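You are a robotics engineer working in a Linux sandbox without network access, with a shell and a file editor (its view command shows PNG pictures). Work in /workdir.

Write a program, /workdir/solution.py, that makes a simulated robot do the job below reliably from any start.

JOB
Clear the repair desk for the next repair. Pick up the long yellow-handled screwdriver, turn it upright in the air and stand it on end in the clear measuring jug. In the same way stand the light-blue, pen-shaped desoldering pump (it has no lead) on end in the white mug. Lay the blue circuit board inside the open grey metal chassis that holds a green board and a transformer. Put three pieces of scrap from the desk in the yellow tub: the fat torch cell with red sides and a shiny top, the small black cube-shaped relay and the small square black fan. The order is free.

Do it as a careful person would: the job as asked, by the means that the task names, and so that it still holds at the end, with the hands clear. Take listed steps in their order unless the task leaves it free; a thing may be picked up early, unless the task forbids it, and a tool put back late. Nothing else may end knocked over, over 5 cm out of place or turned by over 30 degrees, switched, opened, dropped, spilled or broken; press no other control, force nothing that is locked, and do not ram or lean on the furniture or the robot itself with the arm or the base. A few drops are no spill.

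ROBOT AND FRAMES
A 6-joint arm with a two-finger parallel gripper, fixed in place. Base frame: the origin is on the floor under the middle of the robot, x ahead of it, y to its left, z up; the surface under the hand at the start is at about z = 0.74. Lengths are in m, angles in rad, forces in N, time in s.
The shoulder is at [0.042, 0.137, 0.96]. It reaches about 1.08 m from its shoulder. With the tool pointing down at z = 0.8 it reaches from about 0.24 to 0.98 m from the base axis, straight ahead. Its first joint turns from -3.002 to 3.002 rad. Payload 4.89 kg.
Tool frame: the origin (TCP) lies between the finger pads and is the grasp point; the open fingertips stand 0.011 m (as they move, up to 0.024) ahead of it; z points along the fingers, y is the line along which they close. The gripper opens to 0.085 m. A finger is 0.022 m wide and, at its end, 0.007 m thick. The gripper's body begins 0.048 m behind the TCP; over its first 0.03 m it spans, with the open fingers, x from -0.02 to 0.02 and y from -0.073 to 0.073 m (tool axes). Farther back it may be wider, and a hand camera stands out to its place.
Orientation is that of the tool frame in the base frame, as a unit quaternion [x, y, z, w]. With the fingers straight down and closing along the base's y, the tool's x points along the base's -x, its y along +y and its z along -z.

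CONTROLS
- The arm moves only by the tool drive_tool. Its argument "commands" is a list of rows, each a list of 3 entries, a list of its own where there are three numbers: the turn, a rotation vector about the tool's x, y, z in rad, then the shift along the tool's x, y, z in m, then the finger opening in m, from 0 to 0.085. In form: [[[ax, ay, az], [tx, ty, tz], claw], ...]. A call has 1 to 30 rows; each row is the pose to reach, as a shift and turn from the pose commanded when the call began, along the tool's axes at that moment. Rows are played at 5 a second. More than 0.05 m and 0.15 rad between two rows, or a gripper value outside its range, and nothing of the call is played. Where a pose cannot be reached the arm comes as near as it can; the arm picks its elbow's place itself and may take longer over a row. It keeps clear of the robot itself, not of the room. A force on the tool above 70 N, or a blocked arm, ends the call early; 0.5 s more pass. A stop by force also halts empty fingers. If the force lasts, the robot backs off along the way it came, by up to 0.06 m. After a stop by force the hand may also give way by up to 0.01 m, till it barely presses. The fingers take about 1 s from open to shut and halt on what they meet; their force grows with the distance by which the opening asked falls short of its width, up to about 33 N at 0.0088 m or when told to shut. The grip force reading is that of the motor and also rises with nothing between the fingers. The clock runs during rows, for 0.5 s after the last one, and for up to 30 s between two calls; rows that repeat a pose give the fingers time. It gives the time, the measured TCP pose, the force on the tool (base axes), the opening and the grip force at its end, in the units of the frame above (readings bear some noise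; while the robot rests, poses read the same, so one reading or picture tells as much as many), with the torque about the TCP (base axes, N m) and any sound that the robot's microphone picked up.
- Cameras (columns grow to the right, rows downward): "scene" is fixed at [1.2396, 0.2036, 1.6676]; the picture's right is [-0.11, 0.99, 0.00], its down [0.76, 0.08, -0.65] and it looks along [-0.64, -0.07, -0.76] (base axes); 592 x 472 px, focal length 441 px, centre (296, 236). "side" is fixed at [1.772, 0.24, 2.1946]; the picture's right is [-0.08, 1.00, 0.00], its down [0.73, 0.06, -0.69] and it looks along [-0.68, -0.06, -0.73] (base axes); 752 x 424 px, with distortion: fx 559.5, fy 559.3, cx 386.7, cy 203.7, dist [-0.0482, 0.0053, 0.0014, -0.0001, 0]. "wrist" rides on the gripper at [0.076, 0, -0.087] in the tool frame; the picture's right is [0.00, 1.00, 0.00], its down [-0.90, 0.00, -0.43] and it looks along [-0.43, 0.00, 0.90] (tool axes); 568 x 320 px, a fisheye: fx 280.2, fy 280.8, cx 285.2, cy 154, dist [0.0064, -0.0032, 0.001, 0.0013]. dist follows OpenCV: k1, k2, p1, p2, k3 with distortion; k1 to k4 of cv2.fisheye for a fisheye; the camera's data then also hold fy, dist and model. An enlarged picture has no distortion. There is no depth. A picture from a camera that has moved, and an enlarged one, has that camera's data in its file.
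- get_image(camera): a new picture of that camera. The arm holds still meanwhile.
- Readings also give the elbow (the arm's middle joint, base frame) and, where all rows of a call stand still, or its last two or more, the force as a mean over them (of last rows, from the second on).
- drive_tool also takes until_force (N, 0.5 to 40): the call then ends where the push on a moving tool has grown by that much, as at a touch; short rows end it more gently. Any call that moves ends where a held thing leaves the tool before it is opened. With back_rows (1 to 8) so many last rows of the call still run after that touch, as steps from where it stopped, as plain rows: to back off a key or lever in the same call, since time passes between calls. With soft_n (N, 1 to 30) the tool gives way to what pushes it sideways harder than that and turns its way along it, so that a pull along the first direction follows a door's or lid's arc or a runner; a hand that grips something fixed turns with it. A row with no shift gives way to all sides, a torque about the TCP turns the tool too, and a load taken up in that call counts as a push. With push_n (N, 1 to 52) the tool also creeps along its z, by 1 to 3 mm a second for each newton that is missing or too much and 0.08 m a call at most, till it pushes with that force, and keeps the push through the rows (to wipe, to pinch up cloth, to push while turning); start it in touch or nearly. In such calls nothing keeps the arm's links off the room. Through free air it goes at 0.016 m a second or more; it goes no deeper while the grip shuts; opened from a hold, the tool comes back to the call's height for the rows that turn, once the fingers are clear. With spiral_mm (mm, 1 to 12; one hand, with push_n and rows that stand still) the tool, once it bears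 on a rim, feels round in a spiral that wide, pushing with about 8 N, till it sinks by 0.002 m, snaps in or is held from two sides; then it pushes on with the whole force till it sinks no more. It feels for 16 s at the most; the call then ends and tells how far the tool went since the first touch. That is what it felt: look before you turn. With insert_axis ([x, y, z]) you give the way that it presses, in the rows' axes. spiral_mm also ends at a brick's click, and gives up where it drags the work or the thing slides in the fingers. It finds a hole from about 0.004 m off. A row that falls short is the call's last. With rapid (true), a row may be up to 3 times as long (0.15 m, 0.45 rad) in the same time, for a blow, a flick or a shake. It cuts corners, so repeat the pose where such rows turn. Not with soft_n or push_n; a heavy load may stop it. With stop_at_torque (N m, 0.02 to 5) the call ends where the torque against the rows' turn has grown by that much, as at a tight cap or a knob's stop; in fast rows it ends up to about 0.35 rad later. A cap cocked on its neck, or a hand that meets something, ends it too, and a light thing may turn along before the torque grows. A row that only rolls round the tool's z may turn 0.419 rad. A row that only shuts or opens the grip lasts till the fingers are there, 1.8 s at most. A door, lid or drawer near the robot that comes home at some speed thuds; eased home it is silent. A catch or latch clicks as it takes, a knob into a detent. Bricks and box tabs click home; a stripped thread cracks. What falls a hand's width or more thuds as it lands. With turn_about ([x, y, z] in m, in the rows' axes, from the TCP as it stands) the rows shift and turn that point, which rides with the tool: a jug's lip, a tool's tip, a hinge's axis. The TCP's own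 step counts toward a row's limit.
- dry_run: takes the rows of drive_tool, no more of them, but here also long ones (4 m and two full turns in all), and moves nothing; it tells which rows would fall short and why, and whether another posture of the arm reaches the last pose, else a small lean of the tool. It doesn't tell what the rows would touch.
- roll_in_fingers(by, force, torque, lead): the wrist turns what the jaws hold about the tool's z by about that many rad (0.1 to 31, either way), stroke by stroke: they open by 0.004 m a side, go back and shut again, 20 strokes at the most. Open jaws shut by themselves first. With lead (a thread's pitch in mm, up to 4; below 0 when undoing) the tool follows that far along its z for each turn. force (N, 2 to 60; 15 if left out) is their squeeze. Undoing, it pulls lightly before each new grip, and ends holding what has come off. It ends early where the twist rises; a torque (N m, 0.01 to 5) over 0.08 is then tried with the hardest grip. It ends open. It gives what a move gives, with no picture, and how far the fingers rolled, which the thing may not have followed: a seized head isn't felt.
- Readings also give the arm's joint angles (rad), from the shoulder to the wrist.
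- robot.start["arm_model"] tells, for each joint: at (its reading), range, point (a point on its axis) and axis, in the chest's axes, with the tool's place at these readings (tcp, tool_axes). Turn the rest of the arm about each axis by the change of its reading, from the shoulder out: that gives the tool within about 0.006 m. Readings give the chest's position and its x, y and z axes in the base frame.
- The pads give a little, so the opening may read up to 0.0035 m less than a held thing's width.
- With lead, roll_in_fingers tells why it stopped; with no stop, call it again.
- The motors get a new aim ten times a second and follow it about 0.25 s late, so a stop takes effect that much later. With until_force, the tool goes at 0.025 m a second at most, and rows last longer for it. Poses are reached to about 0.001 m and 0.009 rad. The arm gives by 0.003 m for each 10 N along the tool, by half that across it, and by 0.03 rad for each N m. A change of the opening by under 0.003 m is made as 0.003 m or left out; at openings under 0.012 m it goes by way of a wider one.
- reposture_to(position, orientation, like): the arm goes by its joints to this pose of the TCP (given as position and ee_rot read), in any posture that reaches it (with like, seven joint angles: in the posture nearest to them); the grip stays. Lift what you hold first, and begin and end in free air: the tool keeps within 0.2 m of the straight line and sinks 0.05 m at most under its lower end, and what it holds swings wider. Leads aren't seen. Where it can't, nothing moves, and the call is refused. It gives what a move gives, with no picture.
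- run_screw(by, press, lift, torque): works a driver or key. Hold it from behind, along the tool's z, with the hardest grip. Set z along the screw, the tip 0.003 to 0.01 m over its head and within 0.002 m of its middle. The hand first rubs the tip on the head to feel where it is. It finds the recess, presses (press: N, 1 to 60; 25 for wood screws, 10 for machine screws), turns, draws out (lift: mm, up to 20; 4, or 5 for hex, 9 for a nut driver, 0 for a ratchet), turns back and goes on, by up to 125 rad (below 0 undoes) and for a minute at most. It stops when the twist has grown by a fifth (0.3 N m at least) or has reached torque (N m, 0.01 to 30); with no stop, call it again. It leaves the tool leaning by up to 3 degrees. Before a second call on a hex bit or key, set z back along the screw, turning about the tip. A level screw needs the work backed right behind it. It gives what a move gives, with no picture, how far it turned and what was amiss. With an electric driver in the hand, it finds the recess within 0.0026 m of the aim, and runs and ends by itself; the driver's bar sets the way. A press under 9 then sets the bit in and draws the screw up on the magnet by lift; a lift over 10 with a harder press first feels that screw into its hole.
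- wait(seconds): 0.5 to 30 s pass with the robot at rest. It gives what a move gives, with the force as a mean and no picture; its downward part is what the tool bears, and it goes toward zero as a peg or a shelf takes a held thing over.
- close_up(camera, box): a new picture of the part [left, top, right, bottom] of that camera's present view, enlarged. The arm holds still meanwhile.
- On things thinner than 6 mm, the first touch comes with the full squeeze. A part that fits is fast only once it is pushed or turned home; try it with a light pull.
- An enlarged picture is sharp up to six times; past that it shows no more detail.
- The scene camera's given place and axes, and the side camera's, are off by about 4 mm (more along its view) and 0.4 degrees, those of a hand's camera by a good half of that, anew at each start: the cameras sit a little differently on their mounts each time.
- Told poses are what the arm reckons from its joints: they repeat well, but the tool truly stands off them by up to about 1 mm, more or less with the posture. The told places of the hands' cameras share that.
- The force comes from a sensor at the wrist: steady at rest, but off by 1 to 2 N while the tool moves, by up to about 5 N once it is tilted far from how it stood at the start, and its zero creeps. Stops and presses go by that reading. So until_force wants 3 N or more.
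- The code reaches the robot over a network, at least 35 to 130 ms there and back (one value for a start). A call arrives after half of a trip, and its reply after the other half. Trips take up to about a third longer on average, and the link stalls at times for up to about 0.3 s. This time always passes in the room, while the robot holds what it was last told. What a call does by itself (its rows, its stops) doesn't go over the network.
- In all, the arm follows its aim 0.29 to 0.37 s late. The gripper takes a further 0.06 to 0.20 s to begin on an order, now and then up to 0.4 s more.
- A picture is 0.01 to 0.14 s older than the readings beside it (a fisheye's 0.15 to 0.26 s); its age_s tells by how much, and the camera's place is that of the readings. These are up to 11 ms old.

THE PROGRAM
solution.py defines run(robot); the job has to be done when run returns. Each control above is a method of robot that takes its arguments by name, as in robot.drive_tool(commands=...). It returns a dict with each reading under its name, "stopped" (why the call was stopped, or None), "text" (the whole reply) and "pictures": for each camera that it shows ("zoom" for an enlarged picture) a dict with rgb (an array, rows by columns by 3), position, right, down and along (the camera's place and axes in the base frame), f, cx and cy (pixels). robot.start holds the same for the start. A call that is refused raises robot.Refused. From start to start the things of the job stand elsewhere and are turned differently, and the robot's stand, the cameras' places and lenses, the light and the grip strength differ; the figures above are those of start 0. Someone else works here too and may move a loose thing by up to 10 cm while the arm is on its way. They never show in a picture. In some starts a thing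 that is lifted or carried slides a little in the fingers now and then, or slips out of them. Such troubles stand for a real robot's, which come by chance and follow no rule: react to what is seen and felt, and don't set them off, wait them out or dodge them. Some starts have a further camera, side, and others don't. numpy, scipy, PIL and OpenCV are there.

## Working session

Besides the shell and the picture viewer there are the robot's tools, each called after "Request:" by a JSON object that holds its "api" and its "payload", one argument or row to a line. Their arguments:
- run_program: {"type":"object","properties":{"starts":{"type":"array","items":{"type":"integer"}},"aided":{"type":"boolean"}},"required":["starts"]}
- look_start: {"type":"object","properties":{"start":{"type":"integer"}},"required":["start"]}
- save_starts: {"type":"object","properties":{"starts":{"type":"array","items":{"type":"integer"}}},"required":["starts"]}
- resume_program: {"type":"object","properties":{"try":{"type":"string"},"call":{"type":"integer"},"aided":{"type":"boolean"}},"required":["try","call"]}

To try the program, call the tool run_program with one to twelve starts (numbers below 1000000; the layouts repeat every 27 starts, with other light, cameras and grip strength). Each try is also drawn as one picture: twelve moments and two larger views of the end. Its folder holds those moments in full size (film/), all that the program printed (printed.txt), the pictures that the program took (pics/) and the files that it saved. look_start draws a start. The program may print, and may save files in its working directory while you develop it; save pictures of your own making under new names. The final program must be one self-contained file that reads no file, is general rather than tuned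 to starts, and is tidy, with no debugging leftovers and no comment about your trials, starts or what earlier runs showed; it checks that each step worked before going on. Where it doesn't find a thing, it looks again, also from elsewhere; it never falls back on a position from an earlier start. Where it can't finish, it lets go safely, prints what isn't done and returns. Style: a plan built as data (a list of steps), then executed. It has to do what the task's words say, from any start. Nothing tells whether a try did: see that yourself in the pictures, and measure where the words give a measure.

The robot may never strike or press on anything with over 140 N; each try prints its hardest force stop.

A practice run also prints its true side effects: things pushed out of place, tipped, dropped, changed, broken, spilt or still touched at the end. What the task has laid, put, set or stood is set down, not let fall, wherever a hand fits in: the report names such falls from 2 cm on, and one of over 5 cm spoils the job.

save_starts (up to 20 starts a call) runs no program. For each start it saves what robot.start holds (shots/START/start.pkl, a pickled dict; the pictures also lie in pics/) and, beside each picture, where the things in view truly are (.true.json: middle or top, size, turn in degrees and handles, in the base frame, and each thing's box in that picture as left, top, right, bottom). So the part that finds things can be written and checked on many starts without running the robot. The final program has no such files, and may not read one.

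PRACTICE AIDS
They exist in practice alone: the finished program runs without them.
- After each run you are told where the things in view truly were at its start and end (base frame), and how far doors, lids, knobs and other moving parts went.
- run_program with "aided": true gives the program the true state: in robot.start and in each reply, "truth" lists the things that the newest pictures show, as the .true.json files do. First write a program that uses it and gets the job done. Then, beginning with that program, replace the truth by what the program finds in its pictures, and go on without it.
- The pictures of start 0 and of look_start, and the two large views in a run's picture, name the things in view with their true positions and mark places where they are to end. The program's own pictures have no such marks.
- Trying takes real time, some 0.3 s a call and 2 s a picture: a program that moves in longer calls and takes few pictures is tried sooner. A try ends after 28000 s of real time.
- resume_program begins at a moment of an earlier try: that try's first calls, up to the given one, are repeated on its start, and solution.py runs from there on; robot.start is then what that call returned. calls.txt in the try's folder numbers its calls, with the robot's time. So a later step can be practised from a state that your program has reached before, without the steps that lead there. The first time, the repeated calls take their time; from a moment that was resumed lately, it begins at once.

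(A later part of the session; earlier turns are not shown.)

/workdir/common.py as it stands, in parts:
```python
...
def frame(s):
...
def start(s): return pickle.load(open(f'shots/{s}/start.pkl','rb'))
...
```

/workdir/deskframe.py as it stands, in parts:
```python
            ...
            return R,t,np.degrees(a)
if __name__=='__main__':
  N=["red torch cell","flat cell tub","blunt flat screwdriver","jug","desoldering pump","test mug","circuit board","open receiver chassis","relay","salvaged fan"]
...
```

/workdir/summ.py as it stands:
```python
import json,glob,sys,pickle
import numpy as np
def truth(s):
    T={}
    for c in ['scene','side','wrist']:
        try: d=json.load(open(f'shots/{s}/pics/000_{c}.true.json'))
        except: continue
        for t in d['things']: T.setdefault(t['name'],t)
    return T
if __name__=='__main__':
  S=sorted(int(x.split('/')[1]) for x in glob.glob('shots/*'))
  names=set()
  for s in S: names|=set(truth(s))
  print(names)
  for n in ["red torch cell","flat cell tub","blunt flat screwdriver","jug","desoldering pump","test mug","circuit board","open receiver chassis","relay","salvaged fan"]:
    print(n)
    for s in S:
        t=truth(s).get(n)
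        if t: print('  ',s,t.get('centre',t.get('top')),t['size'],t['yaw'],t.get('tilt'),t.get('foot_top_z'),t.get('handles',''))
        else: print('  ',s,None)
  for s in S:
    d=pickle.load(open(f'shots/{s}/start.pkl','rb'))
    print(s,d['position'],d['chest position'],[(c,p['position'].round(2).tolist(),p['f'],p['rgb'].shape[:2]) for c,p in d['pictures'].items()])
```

```bash
cd /workdir
python3 -c "
from common import *
for s in [0,1,5,9,19]:
    m=start(s)['arm_model']; P=np.array(m['point']); A=np.array(m['axis']); lat=A[1]
    print(P[0],[round((P[i]-P[0])@lat,4) for i in range(7)], np.linalg.norm(np.cross(P[3]-P[1],lat)).round(4), np.linalg.norm(np.cross(P[4]-P[3],lat)).round(4), np.linalg.norm(np.cross(P[6]-P[5],A[6])).round(4), ((np.array(m['tcp'])-P[5])@A[6]).round(4),m['at'],m['range'][0])
"
mkdir -p src; cat > src/probe_lib.py <<'E'
import numpy as np, time, pickle
from scipy.spatial.transform import Rotation as Rot
CAM=np.array([0.076,0,-0.087]); LOOK=np.array([-0.4304,0,0.9026])
def proj(p,X):
    d=np.asarray(X,float)-p['position']; x,y,z=d@p['right'],d@p['down'],d@p['along']
    x=x/z;y=y/z
    return np.stack([p['f']*x+p['cx'],p.get('fy',p['f'])*y+p['cy']],-1)
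def ori(head,tilt):
    return Rot.from_euler('z',head)*Rot.from_euler('y',-tilt)*Rot.from_quat([0,1,0,0])
class M:
    def __init__(s,robot):
        s.r=robot; st=robot.start; s.p=np.array(st['position']); s.R=Rot.from_quat(st['ee_rot']); s.g=0.085
    def move(s,p=None,R=None,g=None,**kw):
        p=s.p if p is None else np.array(p,float); R=s.R if R is None else R; g=s.g if g is None else g
        n=int(max(1,np.ceil(np.linalg.norm(p-s.p)/0.045),np.ceil((s.R.inv()*R).magnitude()/0.14)))
        rv=(s.R.inv()*R).as_rotvec(); d=s.R.inv().apply(p-s.p)
        r=s.r.drive_tool(commands=[[list(rv*min(k,n)/n),list(d*min(k,n)/n),g] for k in range(1,n+3)],**kw)
        s.p,s.R,s.g=p,R,g
        if r['stopped']: print(r['text'])
        return r
    def look(s,X,head,tilt,dist,half=100):
        R=ori(head,tilt); a=np.radians(8)
        ax=Rot.from_euler('y',a).apply(LOOK)
        p=np.array(X)-R.apply(ax)*dist-R.apply(CAM)
        s.move(p,R)
        return s.r.close_up(camera='wrist',box=[285-half,115-half,285+half,115+half])
E
cat src/probe_lib.py - > solution.py <<'E'
def run(robot):
    m=M(robot); T={t['name']:t for t in robot.start['truth']}
    sc=robot.start['pictures']['scene']
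    def shot():
        u,v=proj(sc,m.p-m.R.apply([0,0,0.08])); robot.close_up(camera='scene',box=[int(u-110),int(v-88),int(u+110),int(v+88)])
    Z=-sc['right']; Y=sc['down']; X=np.cross(Y,Z)
    P=sc['position']+sc['along']*0.7+Z*0.08
    m.move([0.6,0.3,1.15])
    R=Rot.from_matrix(np.stack([X,Y,Z],1))
    print(X,P)
    R2=R*Rot.from_euler('z',np.pi)
    if (m.R.inv()*R2).magnitude()<(m.R.inv()*R).magnitude(): R=R2
    m.move(P,R); shot()
    for g in [0.06,0.033,0.0]:
        m.move(g=g); shot()
    m.move(R=R*Rot.from_euler('z',np.pi/2),g=0.085); shot()
    m.move(R=R)
    m.move([0.6,0.2,1.1],ori(0,0))
    for n,d in [('circuit board',0.2),('salvaged fan',0.2)]:
        c=np.array(T[n]['centre'])
        m.look(c,0,0,0.35,50)
        m.look(c,0,-0.3,0.25,60)
        m.look(c,0,0.3,0.3,50)
        m.look(c,0,0,0.35,110)
    c=np.array(T['relay']['centre'])
    m.look(c,-1.5,0.25,0.35,30)
    m.look(c,-2.2,0.25,0.35,30)
    m.look(T['flat cell tub']['centre'],-1.5,0.0,0.35,90)
    j=np.array(T['jug']['top'])+[0,0,0.07]
    m.look(j,0,0.0,0.35,100)
    m.look(j,0,-0.3,0.35,100)
    m.look(T['open receiver chassis']['centre'],0,-0.3,0.45,115)
    m.look(np.array(T['test mug']['top'])+[0,0,0.05],0,-0.3,0.3,80)
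    m.look(T['blunt flat screwdriver']['centre'],0,-0.3,0.3,110)
    m.look(T['desoldering pump']['centre'],0,-0.3,0.3,110)
    m.look(T['red torch cell']['centre'],0,0.1,0.3,50)
    for n in ['circuit board','salvaged fan','relay','open receiver chassis']:
        u,v=proj(sc,T[n]['centre']); h=50 if n[0]!='o' else 90
        robot.close_up(camera='scene',box=[int(u-h),int(v-h*.8),int(u+h),int(v+h*.8)])
E
```

```text
[0.06 0.   0.  ] [np.float64(0.0), np.float64(0.138), np.float64(0.138), np.float64(0.0071), np.float64(0.007), np.float64(0.134), np.float64(0.134)] 0.425 0.3921 0.1 0.242 [0.12758, -0.12025, 0.0, 1.886, 1.76523, 1.57062, 0.12828] [-2.96706, 2.96706]
[0.06 0.   0.  ] [np.float64(0.0), np.float64(0.138), np.float64(0.138), np.float64(0.007), np.float64(0.0069), np.float64(0.134), np.float64(0.1338)] 0.425 0.392 0.1 0.2421 [-0.79587, -0.18169, 0.0, 1.82073, 1.63782, 1.57237, -0.79604] [-2.96706, 2.96706]
[0.06 0.   0.  ] [np.float64(0.0), np.float64(0.138), np.float64(0.138), np.float64(0.007), np.float64(0.007), np.float64(0.134), np.float64(0.134)] 0.425 0.3919 0.1 0.242 [-1.56504, -0.20019, 0.0, 2.00434, 1.80554, 1.57045, -1.56713] [-2.96706, 2.96706]
[0.06 0.   0.  ] [np.float64(0.0), np.float64(0.138), np.float64(0.138), np.float64(0.007), np.float64(0.007), np.float64(0.1341), np.float64(0.134)] 0.4251 0.392 0.1 0.2421 [0.33755, 0.10734, 0.0, 1.49243, 1.60099, 1.57115, 0.3358] [-2.96706, 2.96706]
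[0.06 0.   0.  ] [np.float64(0.0), np.float64(0.138), np.float64(0.138), np.float64(0.007), np.float64(0.007), np.float64(0.134), np.float64(0.134)] 0.425 0.3921 0.1 0.242 [-0.54873, 0.037, 0.0, 1.66749, 1.70362, 1.57097, -0.54821] [-2.96706, 2.96706]
```

Request:
{"api": "run_program", "payload": {
  "starts": [3],
  "aided": true
}}

```text
start 3: the program crashed; ended at 55 s after 41 calls; force stops 1, the hardest at 70 N; side effects: none; picture: runs/004_start3/film.png
truly, at the start (base frame, m): red torch cell middle [0.417, 0.554, 0.771], turned -160.0 degrees; flat cell tub middle [0.6, -0.01, 0.78], turned -90.0 degrees; blunt flat screwdriver middle [0.329, 0.47, 0.75], turned 72.0 degrees; jug top [0.671, 0.168, 0.744], turned -90.0 degrees; desoldering pump middle [0.219, 0.613, 0.75], turned 66.0 degrees; test mug top [0.243, 0.3, 0.747], turned -77.0 degrees; circuit board middle [0.86, -0.01, 0.747], turned 96.0 degrees; open receiver chassis middle [0.37, 0.033, 0.772], turned -14.0 degrees; relay middle [0.688, -0.103, 0.752], turned -123.0 degrees; salvaged fan middle [0.832, 0.187, 0.75], turned 22.0 degrees; test mug middle [0.247, 0.283, 0.787], turned -77.0 degrees; yellow penlight cell middle [0.496, 0.484, 0.759], turned -152.0 degrees; open-backed remote middle [0.52, 0.44, 0.751], turned -152.0 degrees; pliers middle [0.457, 0.274, 0.748], turned -90.0 degrees; open-backed remote power button middle [0.553, 0.378, 0.764], slid to -0.0 (shut 0.0, open 0.003)
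truly, at the end (base frame, m): red torch cell middle [0.417, 0.554, 0.771], turned -160.0 degrees; flat cell tub middle [0.6, -0.01, 0.78], turned -90.0 degrees; blunt flat screwdriver middle [0.329, 0.47, 0.75], turned 72.0 degrees; jug top [0.671, 0.168, 0.744], turned -90.0 degrees; desoldering pump middle [0.219, 0.613, 0.75], turned 66.0 degrees; circuit board middle [0.86, -0.01, 0.747], turned 96.0 degrees; open receiver chassis middle [0.37, 0.033, 0.772], turned -14.0 degrees; relay middle [0.688, -0.103, 0.752], turned -123.0 degrees; salvaged fan middle [0.832, 0.187, 0.75], turned 22.0 degrees; yellow clamp lamp top switch middle [0.644, -0.185, 1.153], turned to -0.0 degrees (shut 0.0, open 44.0); ring choke middle [0.422, -0.159, 0.747], turned 94.0 degrees; measuring jug middle [0.671, 0.154, 0.812], turned -90.0 degrees; test mug middle [0.247, 0.283, 0.787], turned -77.0 degrees; speaker driver middle [0.555, -0.197, 0.757], turned -129.0 degrees; pliers middle [0.457, 0.274, 0.748], turned -90.0 degrees; stubby screwdriver middle [0.54, 0.25, 0.756], turned -80.0 degrees
truly, parts that move: open-backed remote power button slides from 0 (shut) to 3 (open) mm: -0 at the start, -0 to -0 on the way, -0 at the end; capacitor discharger discharge button slides from 0 (shut) to 3 (open) mm: -0 at the start, -0 to -0 on the way, -0 at the end; second salvaged fan rotor turns from 0 (shut) to 360 (open) degrees: 0 at the start, 0 to 0 on the way, 0 at the end; yellow clamp lamp top switch turns from 0 (shut) to 44 (open) degrees: -0 at the start, -0 to -0 on the way, -0 at the end; capacitor tester test button slides from 0 (shut) to 3 (open) mm: -0 at the start, -0 to -0 on the way, -0 at the end; remote tester power switch turns from 0 (shut) to 44 (open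) degrees: -0 at the start, -0 to -0 on the way, -0 at the end
[-0.65617278 -0.09223392 -0.74901015] [0.767496 0.176536 1.1107  ]
t: 28.0
position: [0.7729, 0.171, 0.8651]
ee_rot: [-0.054, 0.961, 0.269, 0.028]
contact_force: [0.2, -1.5, -0.7]
moment: [0.26, 0.04, 0.0]
grip_width: 0.0847
finger_force: 0.1
joint angles: [-0.127, 0.681, 0.0, 1.468, 2.098, 1.023, -0.253]
elbow: [0.3259, -0.0269, 1.29]
joints allow a turn about the tool's z of: [3.316, -2.793]
the forearm leant on something, up to 34 N
chest position: [0.0, 0.0001, 0.96]
chest axes: [[1.0, 0.0, -0.0001], [0.0, 1.0, -0.0002], [0.0001, 0.0002, 1.0]]
stops so far: 1
stopped in row 6: the arm was blocked; the commanded pose is now the measured one
t: 33.6
position: [0.8045, 0.3377, 0.9785]
ee_rot: [-0.108, 0.948, 0.248, -0.17]
contact_force: [-0.7, -1.8, -1.5]
moment: [0.3, 0.07, -0.14]
grip_width: 0.0847
finger_force: 0.0
joint angles: [0.117, 1.084, 0.0, 0.347, 1.056, 1.079, -0.204]
elbow: [0.432, 0.0511, 1.159]
out of reach, approached as far as the arm can: row 2 (row 2: joint 3 at its end (1 is at the shoulder); short by 0.015 m and 0.035 rad)
joints allow a turn about the tool's z of: [3.142, -2.793]
chest position: [0.0001, -0.0001, 0.96]
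chest axes: [[1.0, 0.0001, -0.0001], [-0.0001, 1.0, 0.0], [0.0001, 0.0, 1.0]]
stops so far: 2, the hardest at 70 N
stopped in row 3: the force on the tool passed its limit at 70 N (the readings are from after the stop); the commanded pose is now the measured one
Traceback (most recent call last):
  File "solution.py", line 59, in run
    m.look(np.array(T['test mug']['top'])+[0,0,0.05],0,-0.3,0.3,80)
                    ~~~~~~~~~~~~~^^^^^^^
KeyError: 'top'
```

```bash
cd /workdir; cat > mont.py <<'E'
import cv2,numpy as np,sys,os
def mont(ims,out,cols=3,w=500,labels=None):
    L=[]
    for k,i in enumerate(ims):
        lab=labels[k] if labels else (os.path.basename(i)[:8] if isinstance(i,str) else '')
        if isinstance(i,str): i=cv2.imread(i)
        i=cv2.resize(i,(w,int(round(w*i.shape[0]/i.shape[1]))),interpolation=cv2.INTER_AREA if i.shape[1]>w else cv2.INTER_CUBIC)
        cv2.putText(i,lab,(3,14),0,0.45,(0,0,0),3); cv2.putText(i,lab,(3,14),0,0.45,(0,255,255),1); L.append(i)
    rows=[]
    for k in range(0,len(L),cols):
        r=L[k:k+cols]; h=max(i.shape[0] for i in r)
        r=[np.pad(i,((0,h-i.shape[0]),(0,0),(0,0))) for i in r]+[np.zeros((h,w,3),np.uint8)]*(cols-len(r))
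        rows.append(np.hstack(r))
    cv2.imwrite(out,np.vstack(rows))
if __name__=='__main__': mont(sys.argv[3:],'/workdir/v/a.png',int(sys.argv[1]),int(sys.argv[2]))
E
ls runs/004_start3/pics/*zoom.png | wc -l; python3 mont.py 5 380 runs/004_start3/pics/*zoom.png
```

```text
19
```

View /workdir/v/a.png

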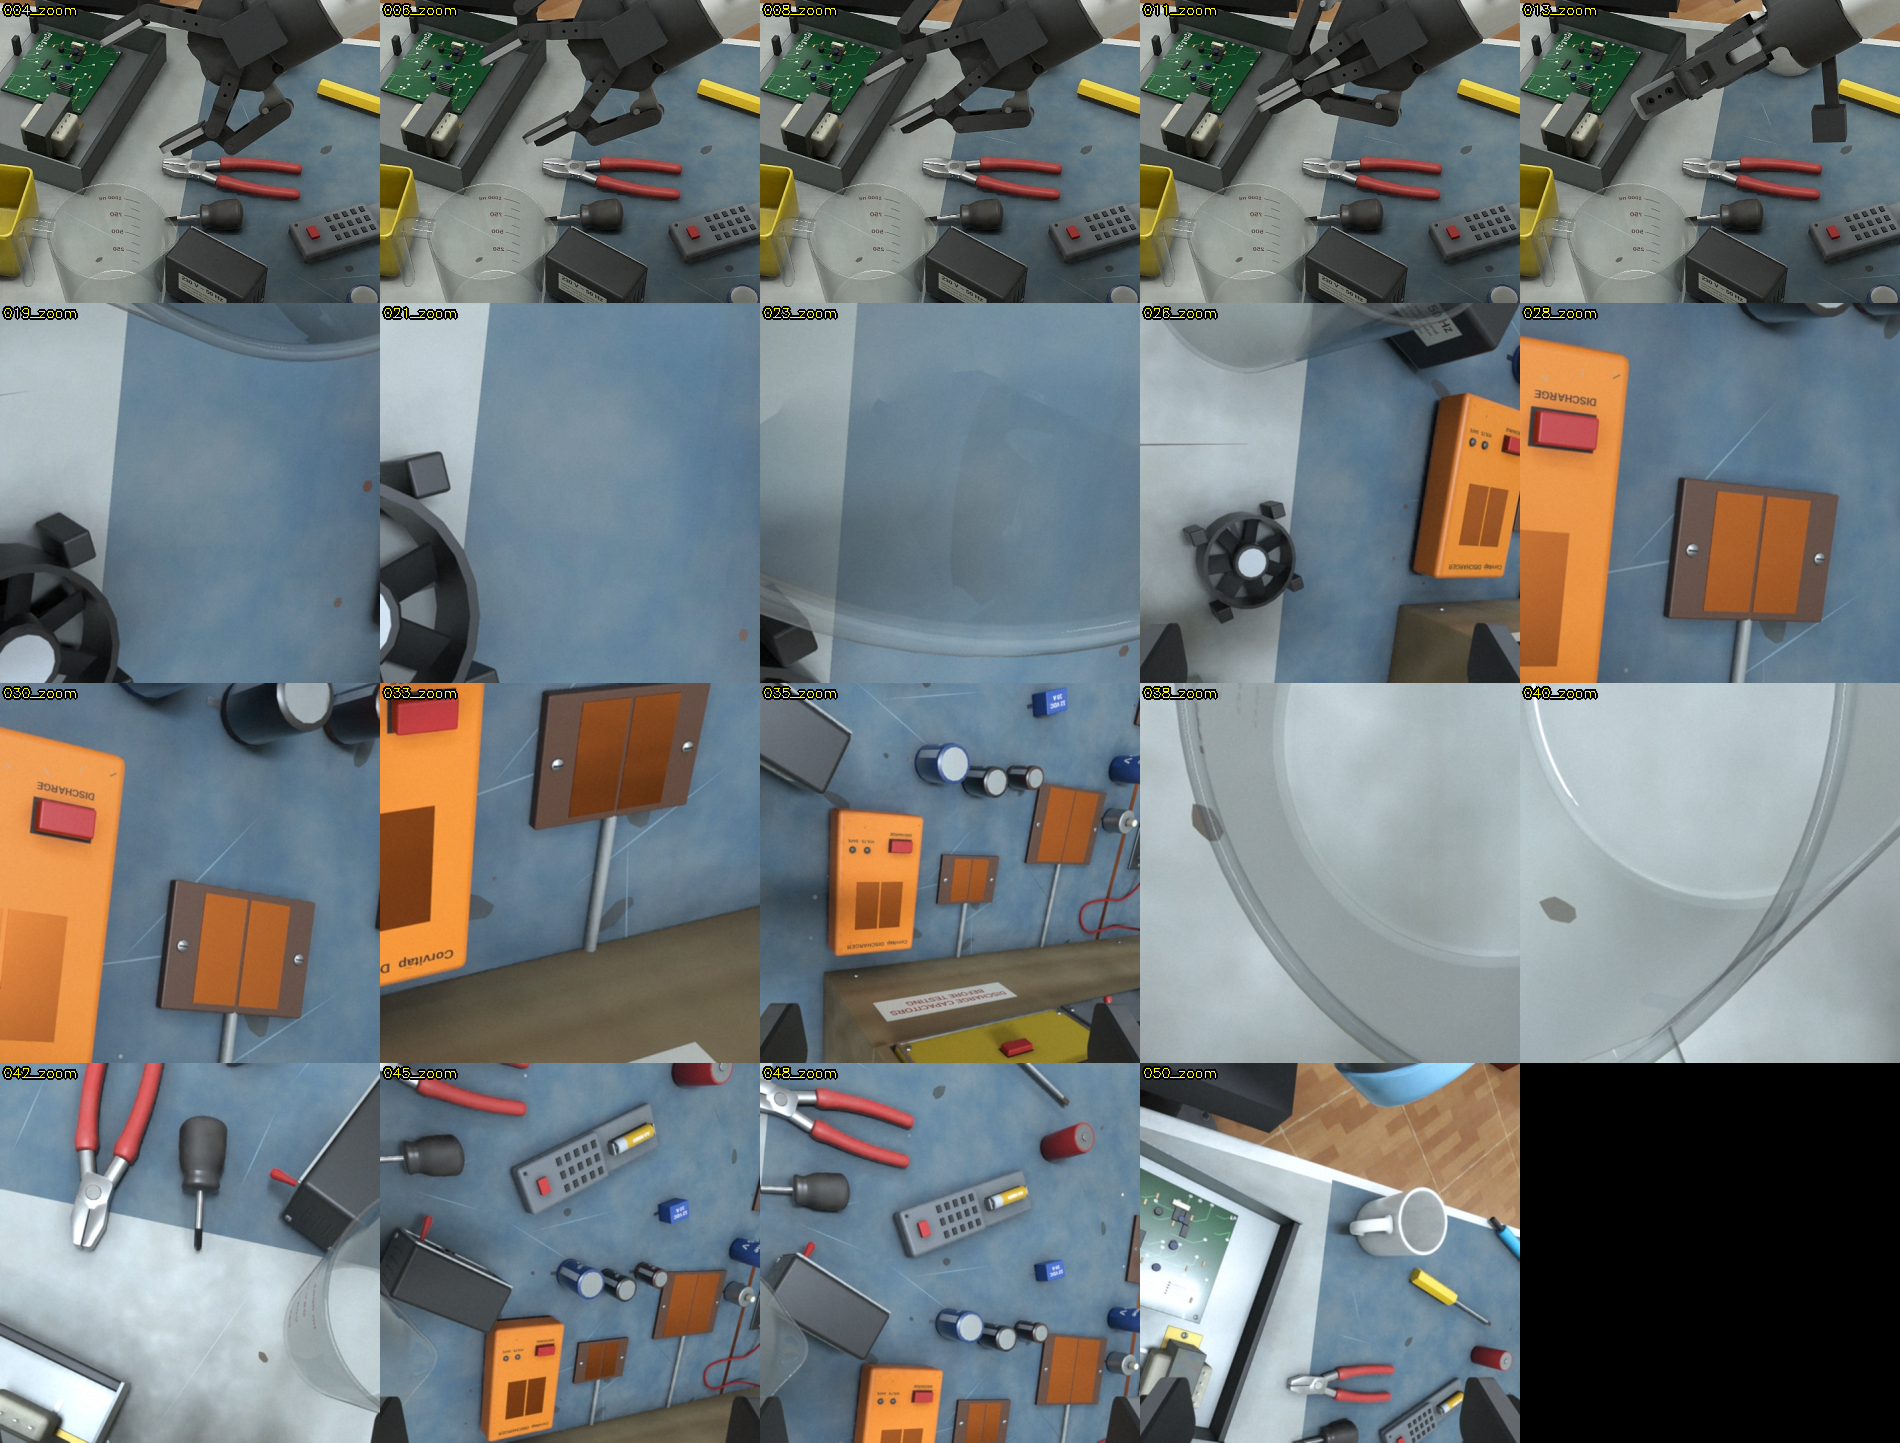

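```bash
cd /workdir; cat >> common.py <<'E'
def loadpic(f):
    p=json.load(open(f[:-4]+'.json')); p={k:(np.array(v) if isinstance(v,list) else v) for k,v in p.items()}; p['rgb']=cv2.imread(f)[...,::-1].copy(); return p
def plane(p,O,U,V,ur,vr,res,grid=0.01):
    u=np.arange(*ur,res); v=np.arange(*vr,res)
    X=np.array(O)+u[None,:,None]*np.array(U)+v[:,None,None]*np.array(V); uv=proj(p,X).astype(np.float32)
    im=cv2.remap(p['rgb'][...,::-1].copy(),uv[...,0],uv[...,1],cv2.INTER_CUBIC)
    if grid:
        o=im.copy()
        for k in range(int(np.ceil(ur[0]/grid)),int(ur[1]/grid)+1):
            x=int(round((k*grid-ur[0])/res)); cv2.line(o,(x,0),(x,len(v)),(0,0,255) if k%5==0 else (255,255,0),1)
        for k in range(int(np.ceil(vr[0]/grid)),int(vr[1]/grid)+1):
            y=int(round((k*grid-vr[0])/res)); cv2.line(o,(0,y),(len(u),y),(0,0,255) if k%5==0 else (255,255,0),1)
        im=cv2.addWeighted(im,0.65,o,0.35,0); cv2.circle(im,(int(-ur[0]/res),int(-vr[0]/res)),4,(0,255,0),1)
    return im
E
python3 -c "
from common import *
from mont import mont
from scipy.spatial.transform import Rotation as Rot
D='runs/004_start3/pics/'
sc=loadpic(D+'000_scene.png'); Z=-sc['right']; Y=sc['down']; P=np.array([0.767496,0.176536,1.1107])
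print(open('runs/004_start3/calls.txt').read()[:200])
p=loadpic(D+'011_zoom.png'); print(proj(p,P))
"

```

```text
1 2.7 s drive_tool
2 5.2 s drive_tool
3 5.4 s close_up
4 7.1 s drive_tool
5 7.2 s close_up
6 9.0 s drive_tool
7 9.1 s close_up
8 11.1 s drive_tool
9 11.2 s close_up
10 14.8 s drive_tool
11 14.9 s clos
[129.7842959  238.67519509]
```

```bash
cd /workdir; python3 -c "
from common import *
from mont import mont
from scipy.spatial.transform import Rotation as Rot
D='runs/004_start3/pics/'
sc=loadpic(D+'000_scene.png'); P=np.array([0.767496,0.176536,1.1107])
a=np.radians(29.5); Z=-sc['right']*np.cos(a)+sc['down']*np.sin(a); Y=sc['down']*np.cos(a)+sc['right']*np.sin(a)
p=loadpic(D+'011_zoom.png'); d=p['along']+p['right']*(207-p['cx'])/p['f']+p['down']*(151-p['cy'])/p['f']; P=p['position']+d*0.75
ims=[(255*(plane(loadpic(D+f+'_zoom.png'),P,-Z,Y,(-0.035,0.15),(-0.03,0.105),0.0003)/255.)**0.6).astype(np.uint8) for f in ['004','006','008','011','013']]
mont(ims,'v/a.png',3,600)
"

```

```text
(no output)
```

View /workdir/v/a.png

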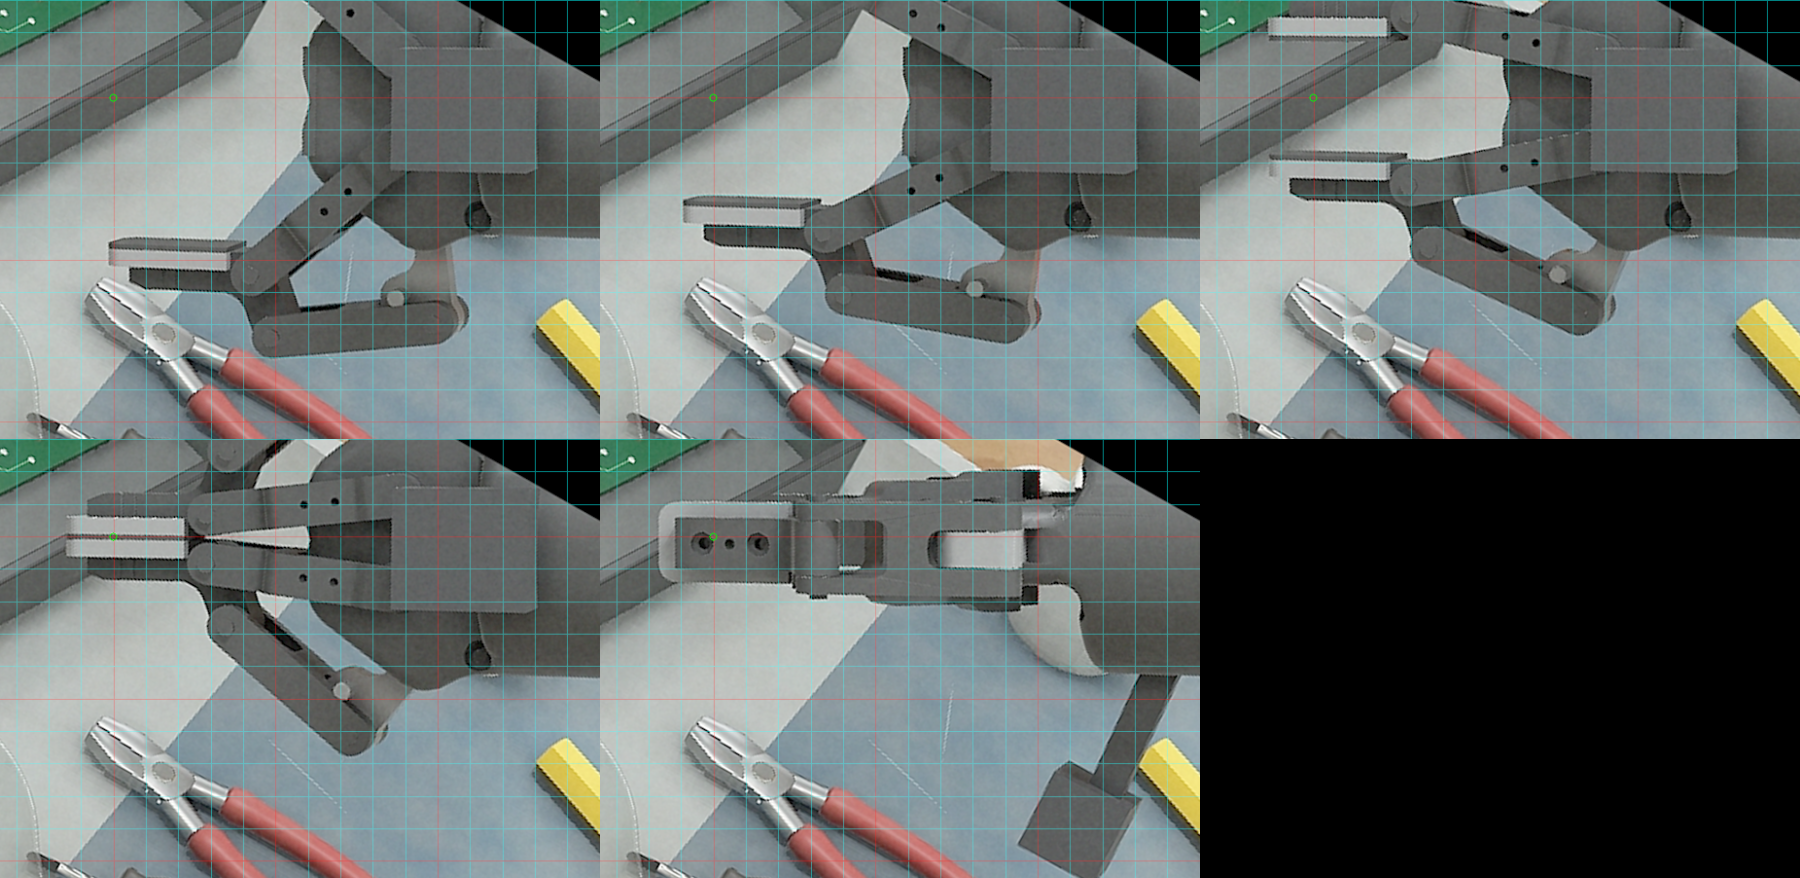

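```bash
cd /workdir
cat > tmp.py <<'E'
from common import *
from mont import mont
def med(z,xr,yr,res,desk=True,grid=0.02):
    L=[]
    for s in range(27):
        f=frame(s) if desk else (np.eye(3),np.zeros(3))
        if f is None: continue
        R,t=f
        for c in ['scene','side']:
            p=start(s)['pictures'][c]; im=plane(p,t+[0,0,z],R[:,1],R[:,0],yr,xr,res,0).astype(np.float32); im[im.sum(-1)==0]=np.nan; L.append(im)
    im=np.nan_to_num(np.nanmedian(L,0)).astype(np.uint8)
    for y in np.arange(np.ceil(yr[0]*10)/10,yr[1],0.1):
        for x in np.arange(np.ceil(xr[0]*10)/10,xr[1],0.1):
            q=(int(round((y-yr[0])/res)),int(round((x-xr[0])/res))); cv2.drawMarker(im,q,(0,0,255),0,8); cv2.putText(im,'%.1f,%.1f'%(x,y),(q[0]+2,q[1]-2),0,0.3,(0,255,255),1)
    return im
a=med(0.74,(0.1,1.1),(-0.7,1.3),0.0013)
b=med(0.797,(-0.25,0.25),(-0.3,0.25),0.0011,False)
c=med(0.98,(0.75,1.15),(0.15,0.6),0.0009)
d=med(1.0,(0.75,1.15),(0.15,0.6),0.0009)
r=np.hstack([b[:444],c[:444],d[:444]]); cv2.imwrite('v/a.png',np.vstack([a[:,:r.shape[1]],r]))
E
python3 tmp.py 2>&1 | tail -3
```

```text
(no output)
```

View /workdir/v/a.png

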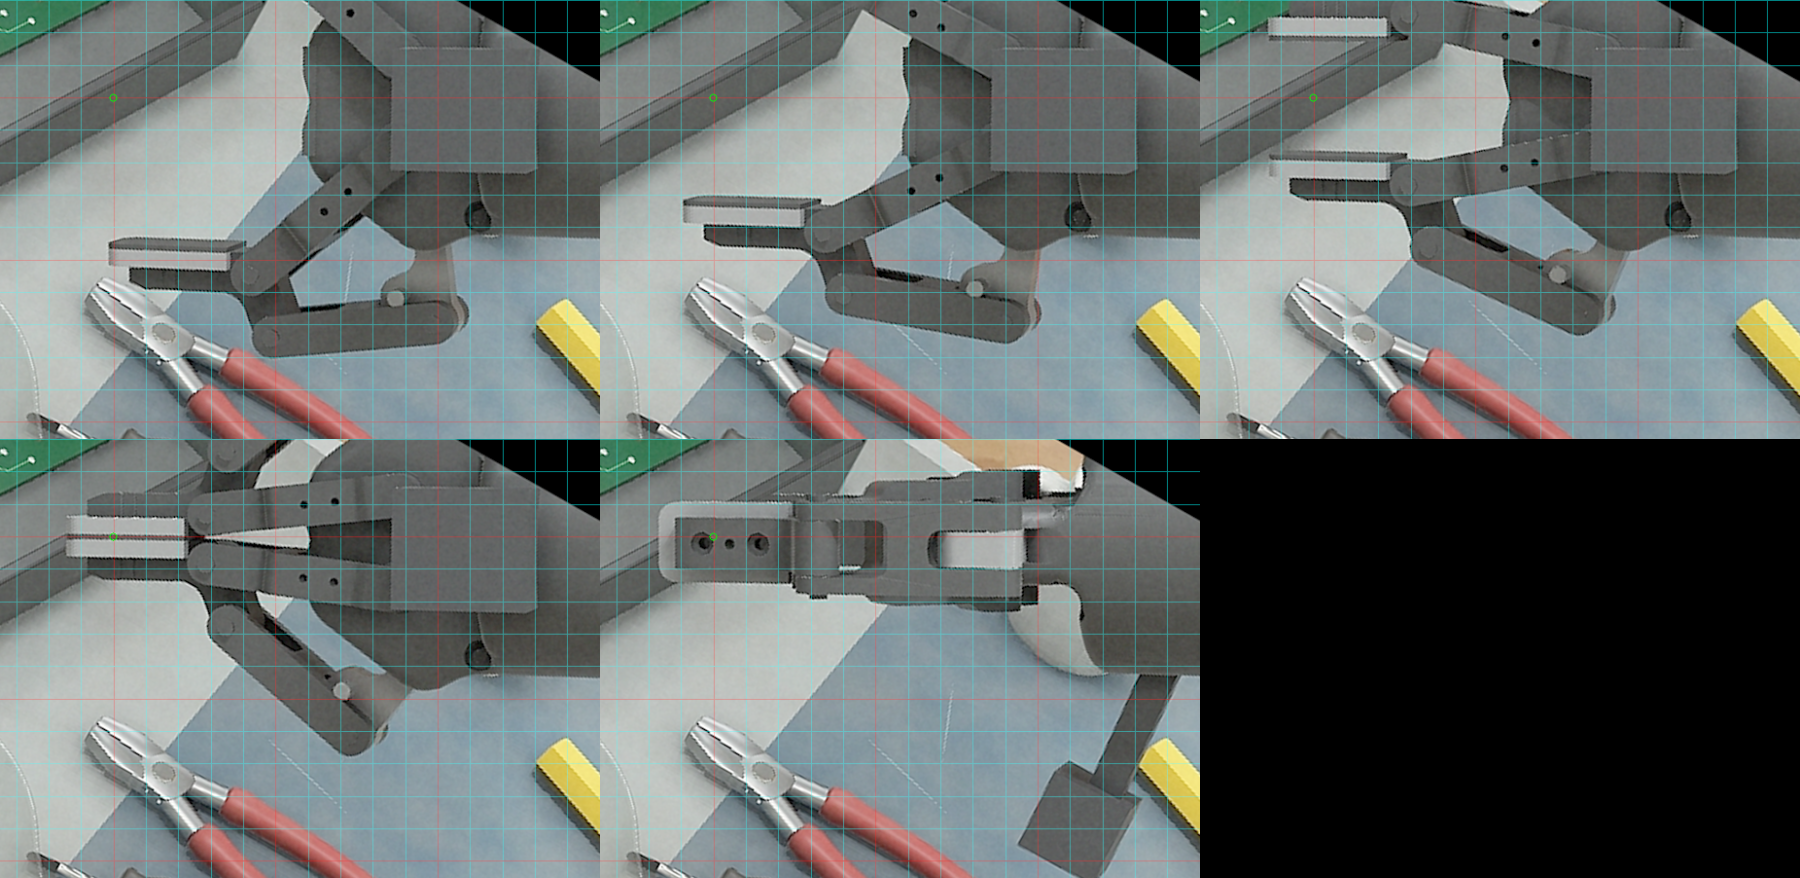

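```bash
cd /workdir; python3 - <<'E'
s=open('tmp.py').read()
s=s.replace(".astype(np.float32); im[im.sum(-1)==0]=np.nan; L.append(im)","; L.append(im)")
s=s.replace("im=np.nan_to_num(np.nanmedian(L,0)).astype(np.uint8)","L=np.sort(np.array(L),0); n0=(L==0).sum(0); im=np.take_along_axis(L,np.minimum((n0+len(L))//2,len(L)-1)[None],0)[0].copy()")
open('tmp.py','w').write(s)
E
rm v/a.png; python3 tmp.py; echo rc $?
```

```text
rc 0
```

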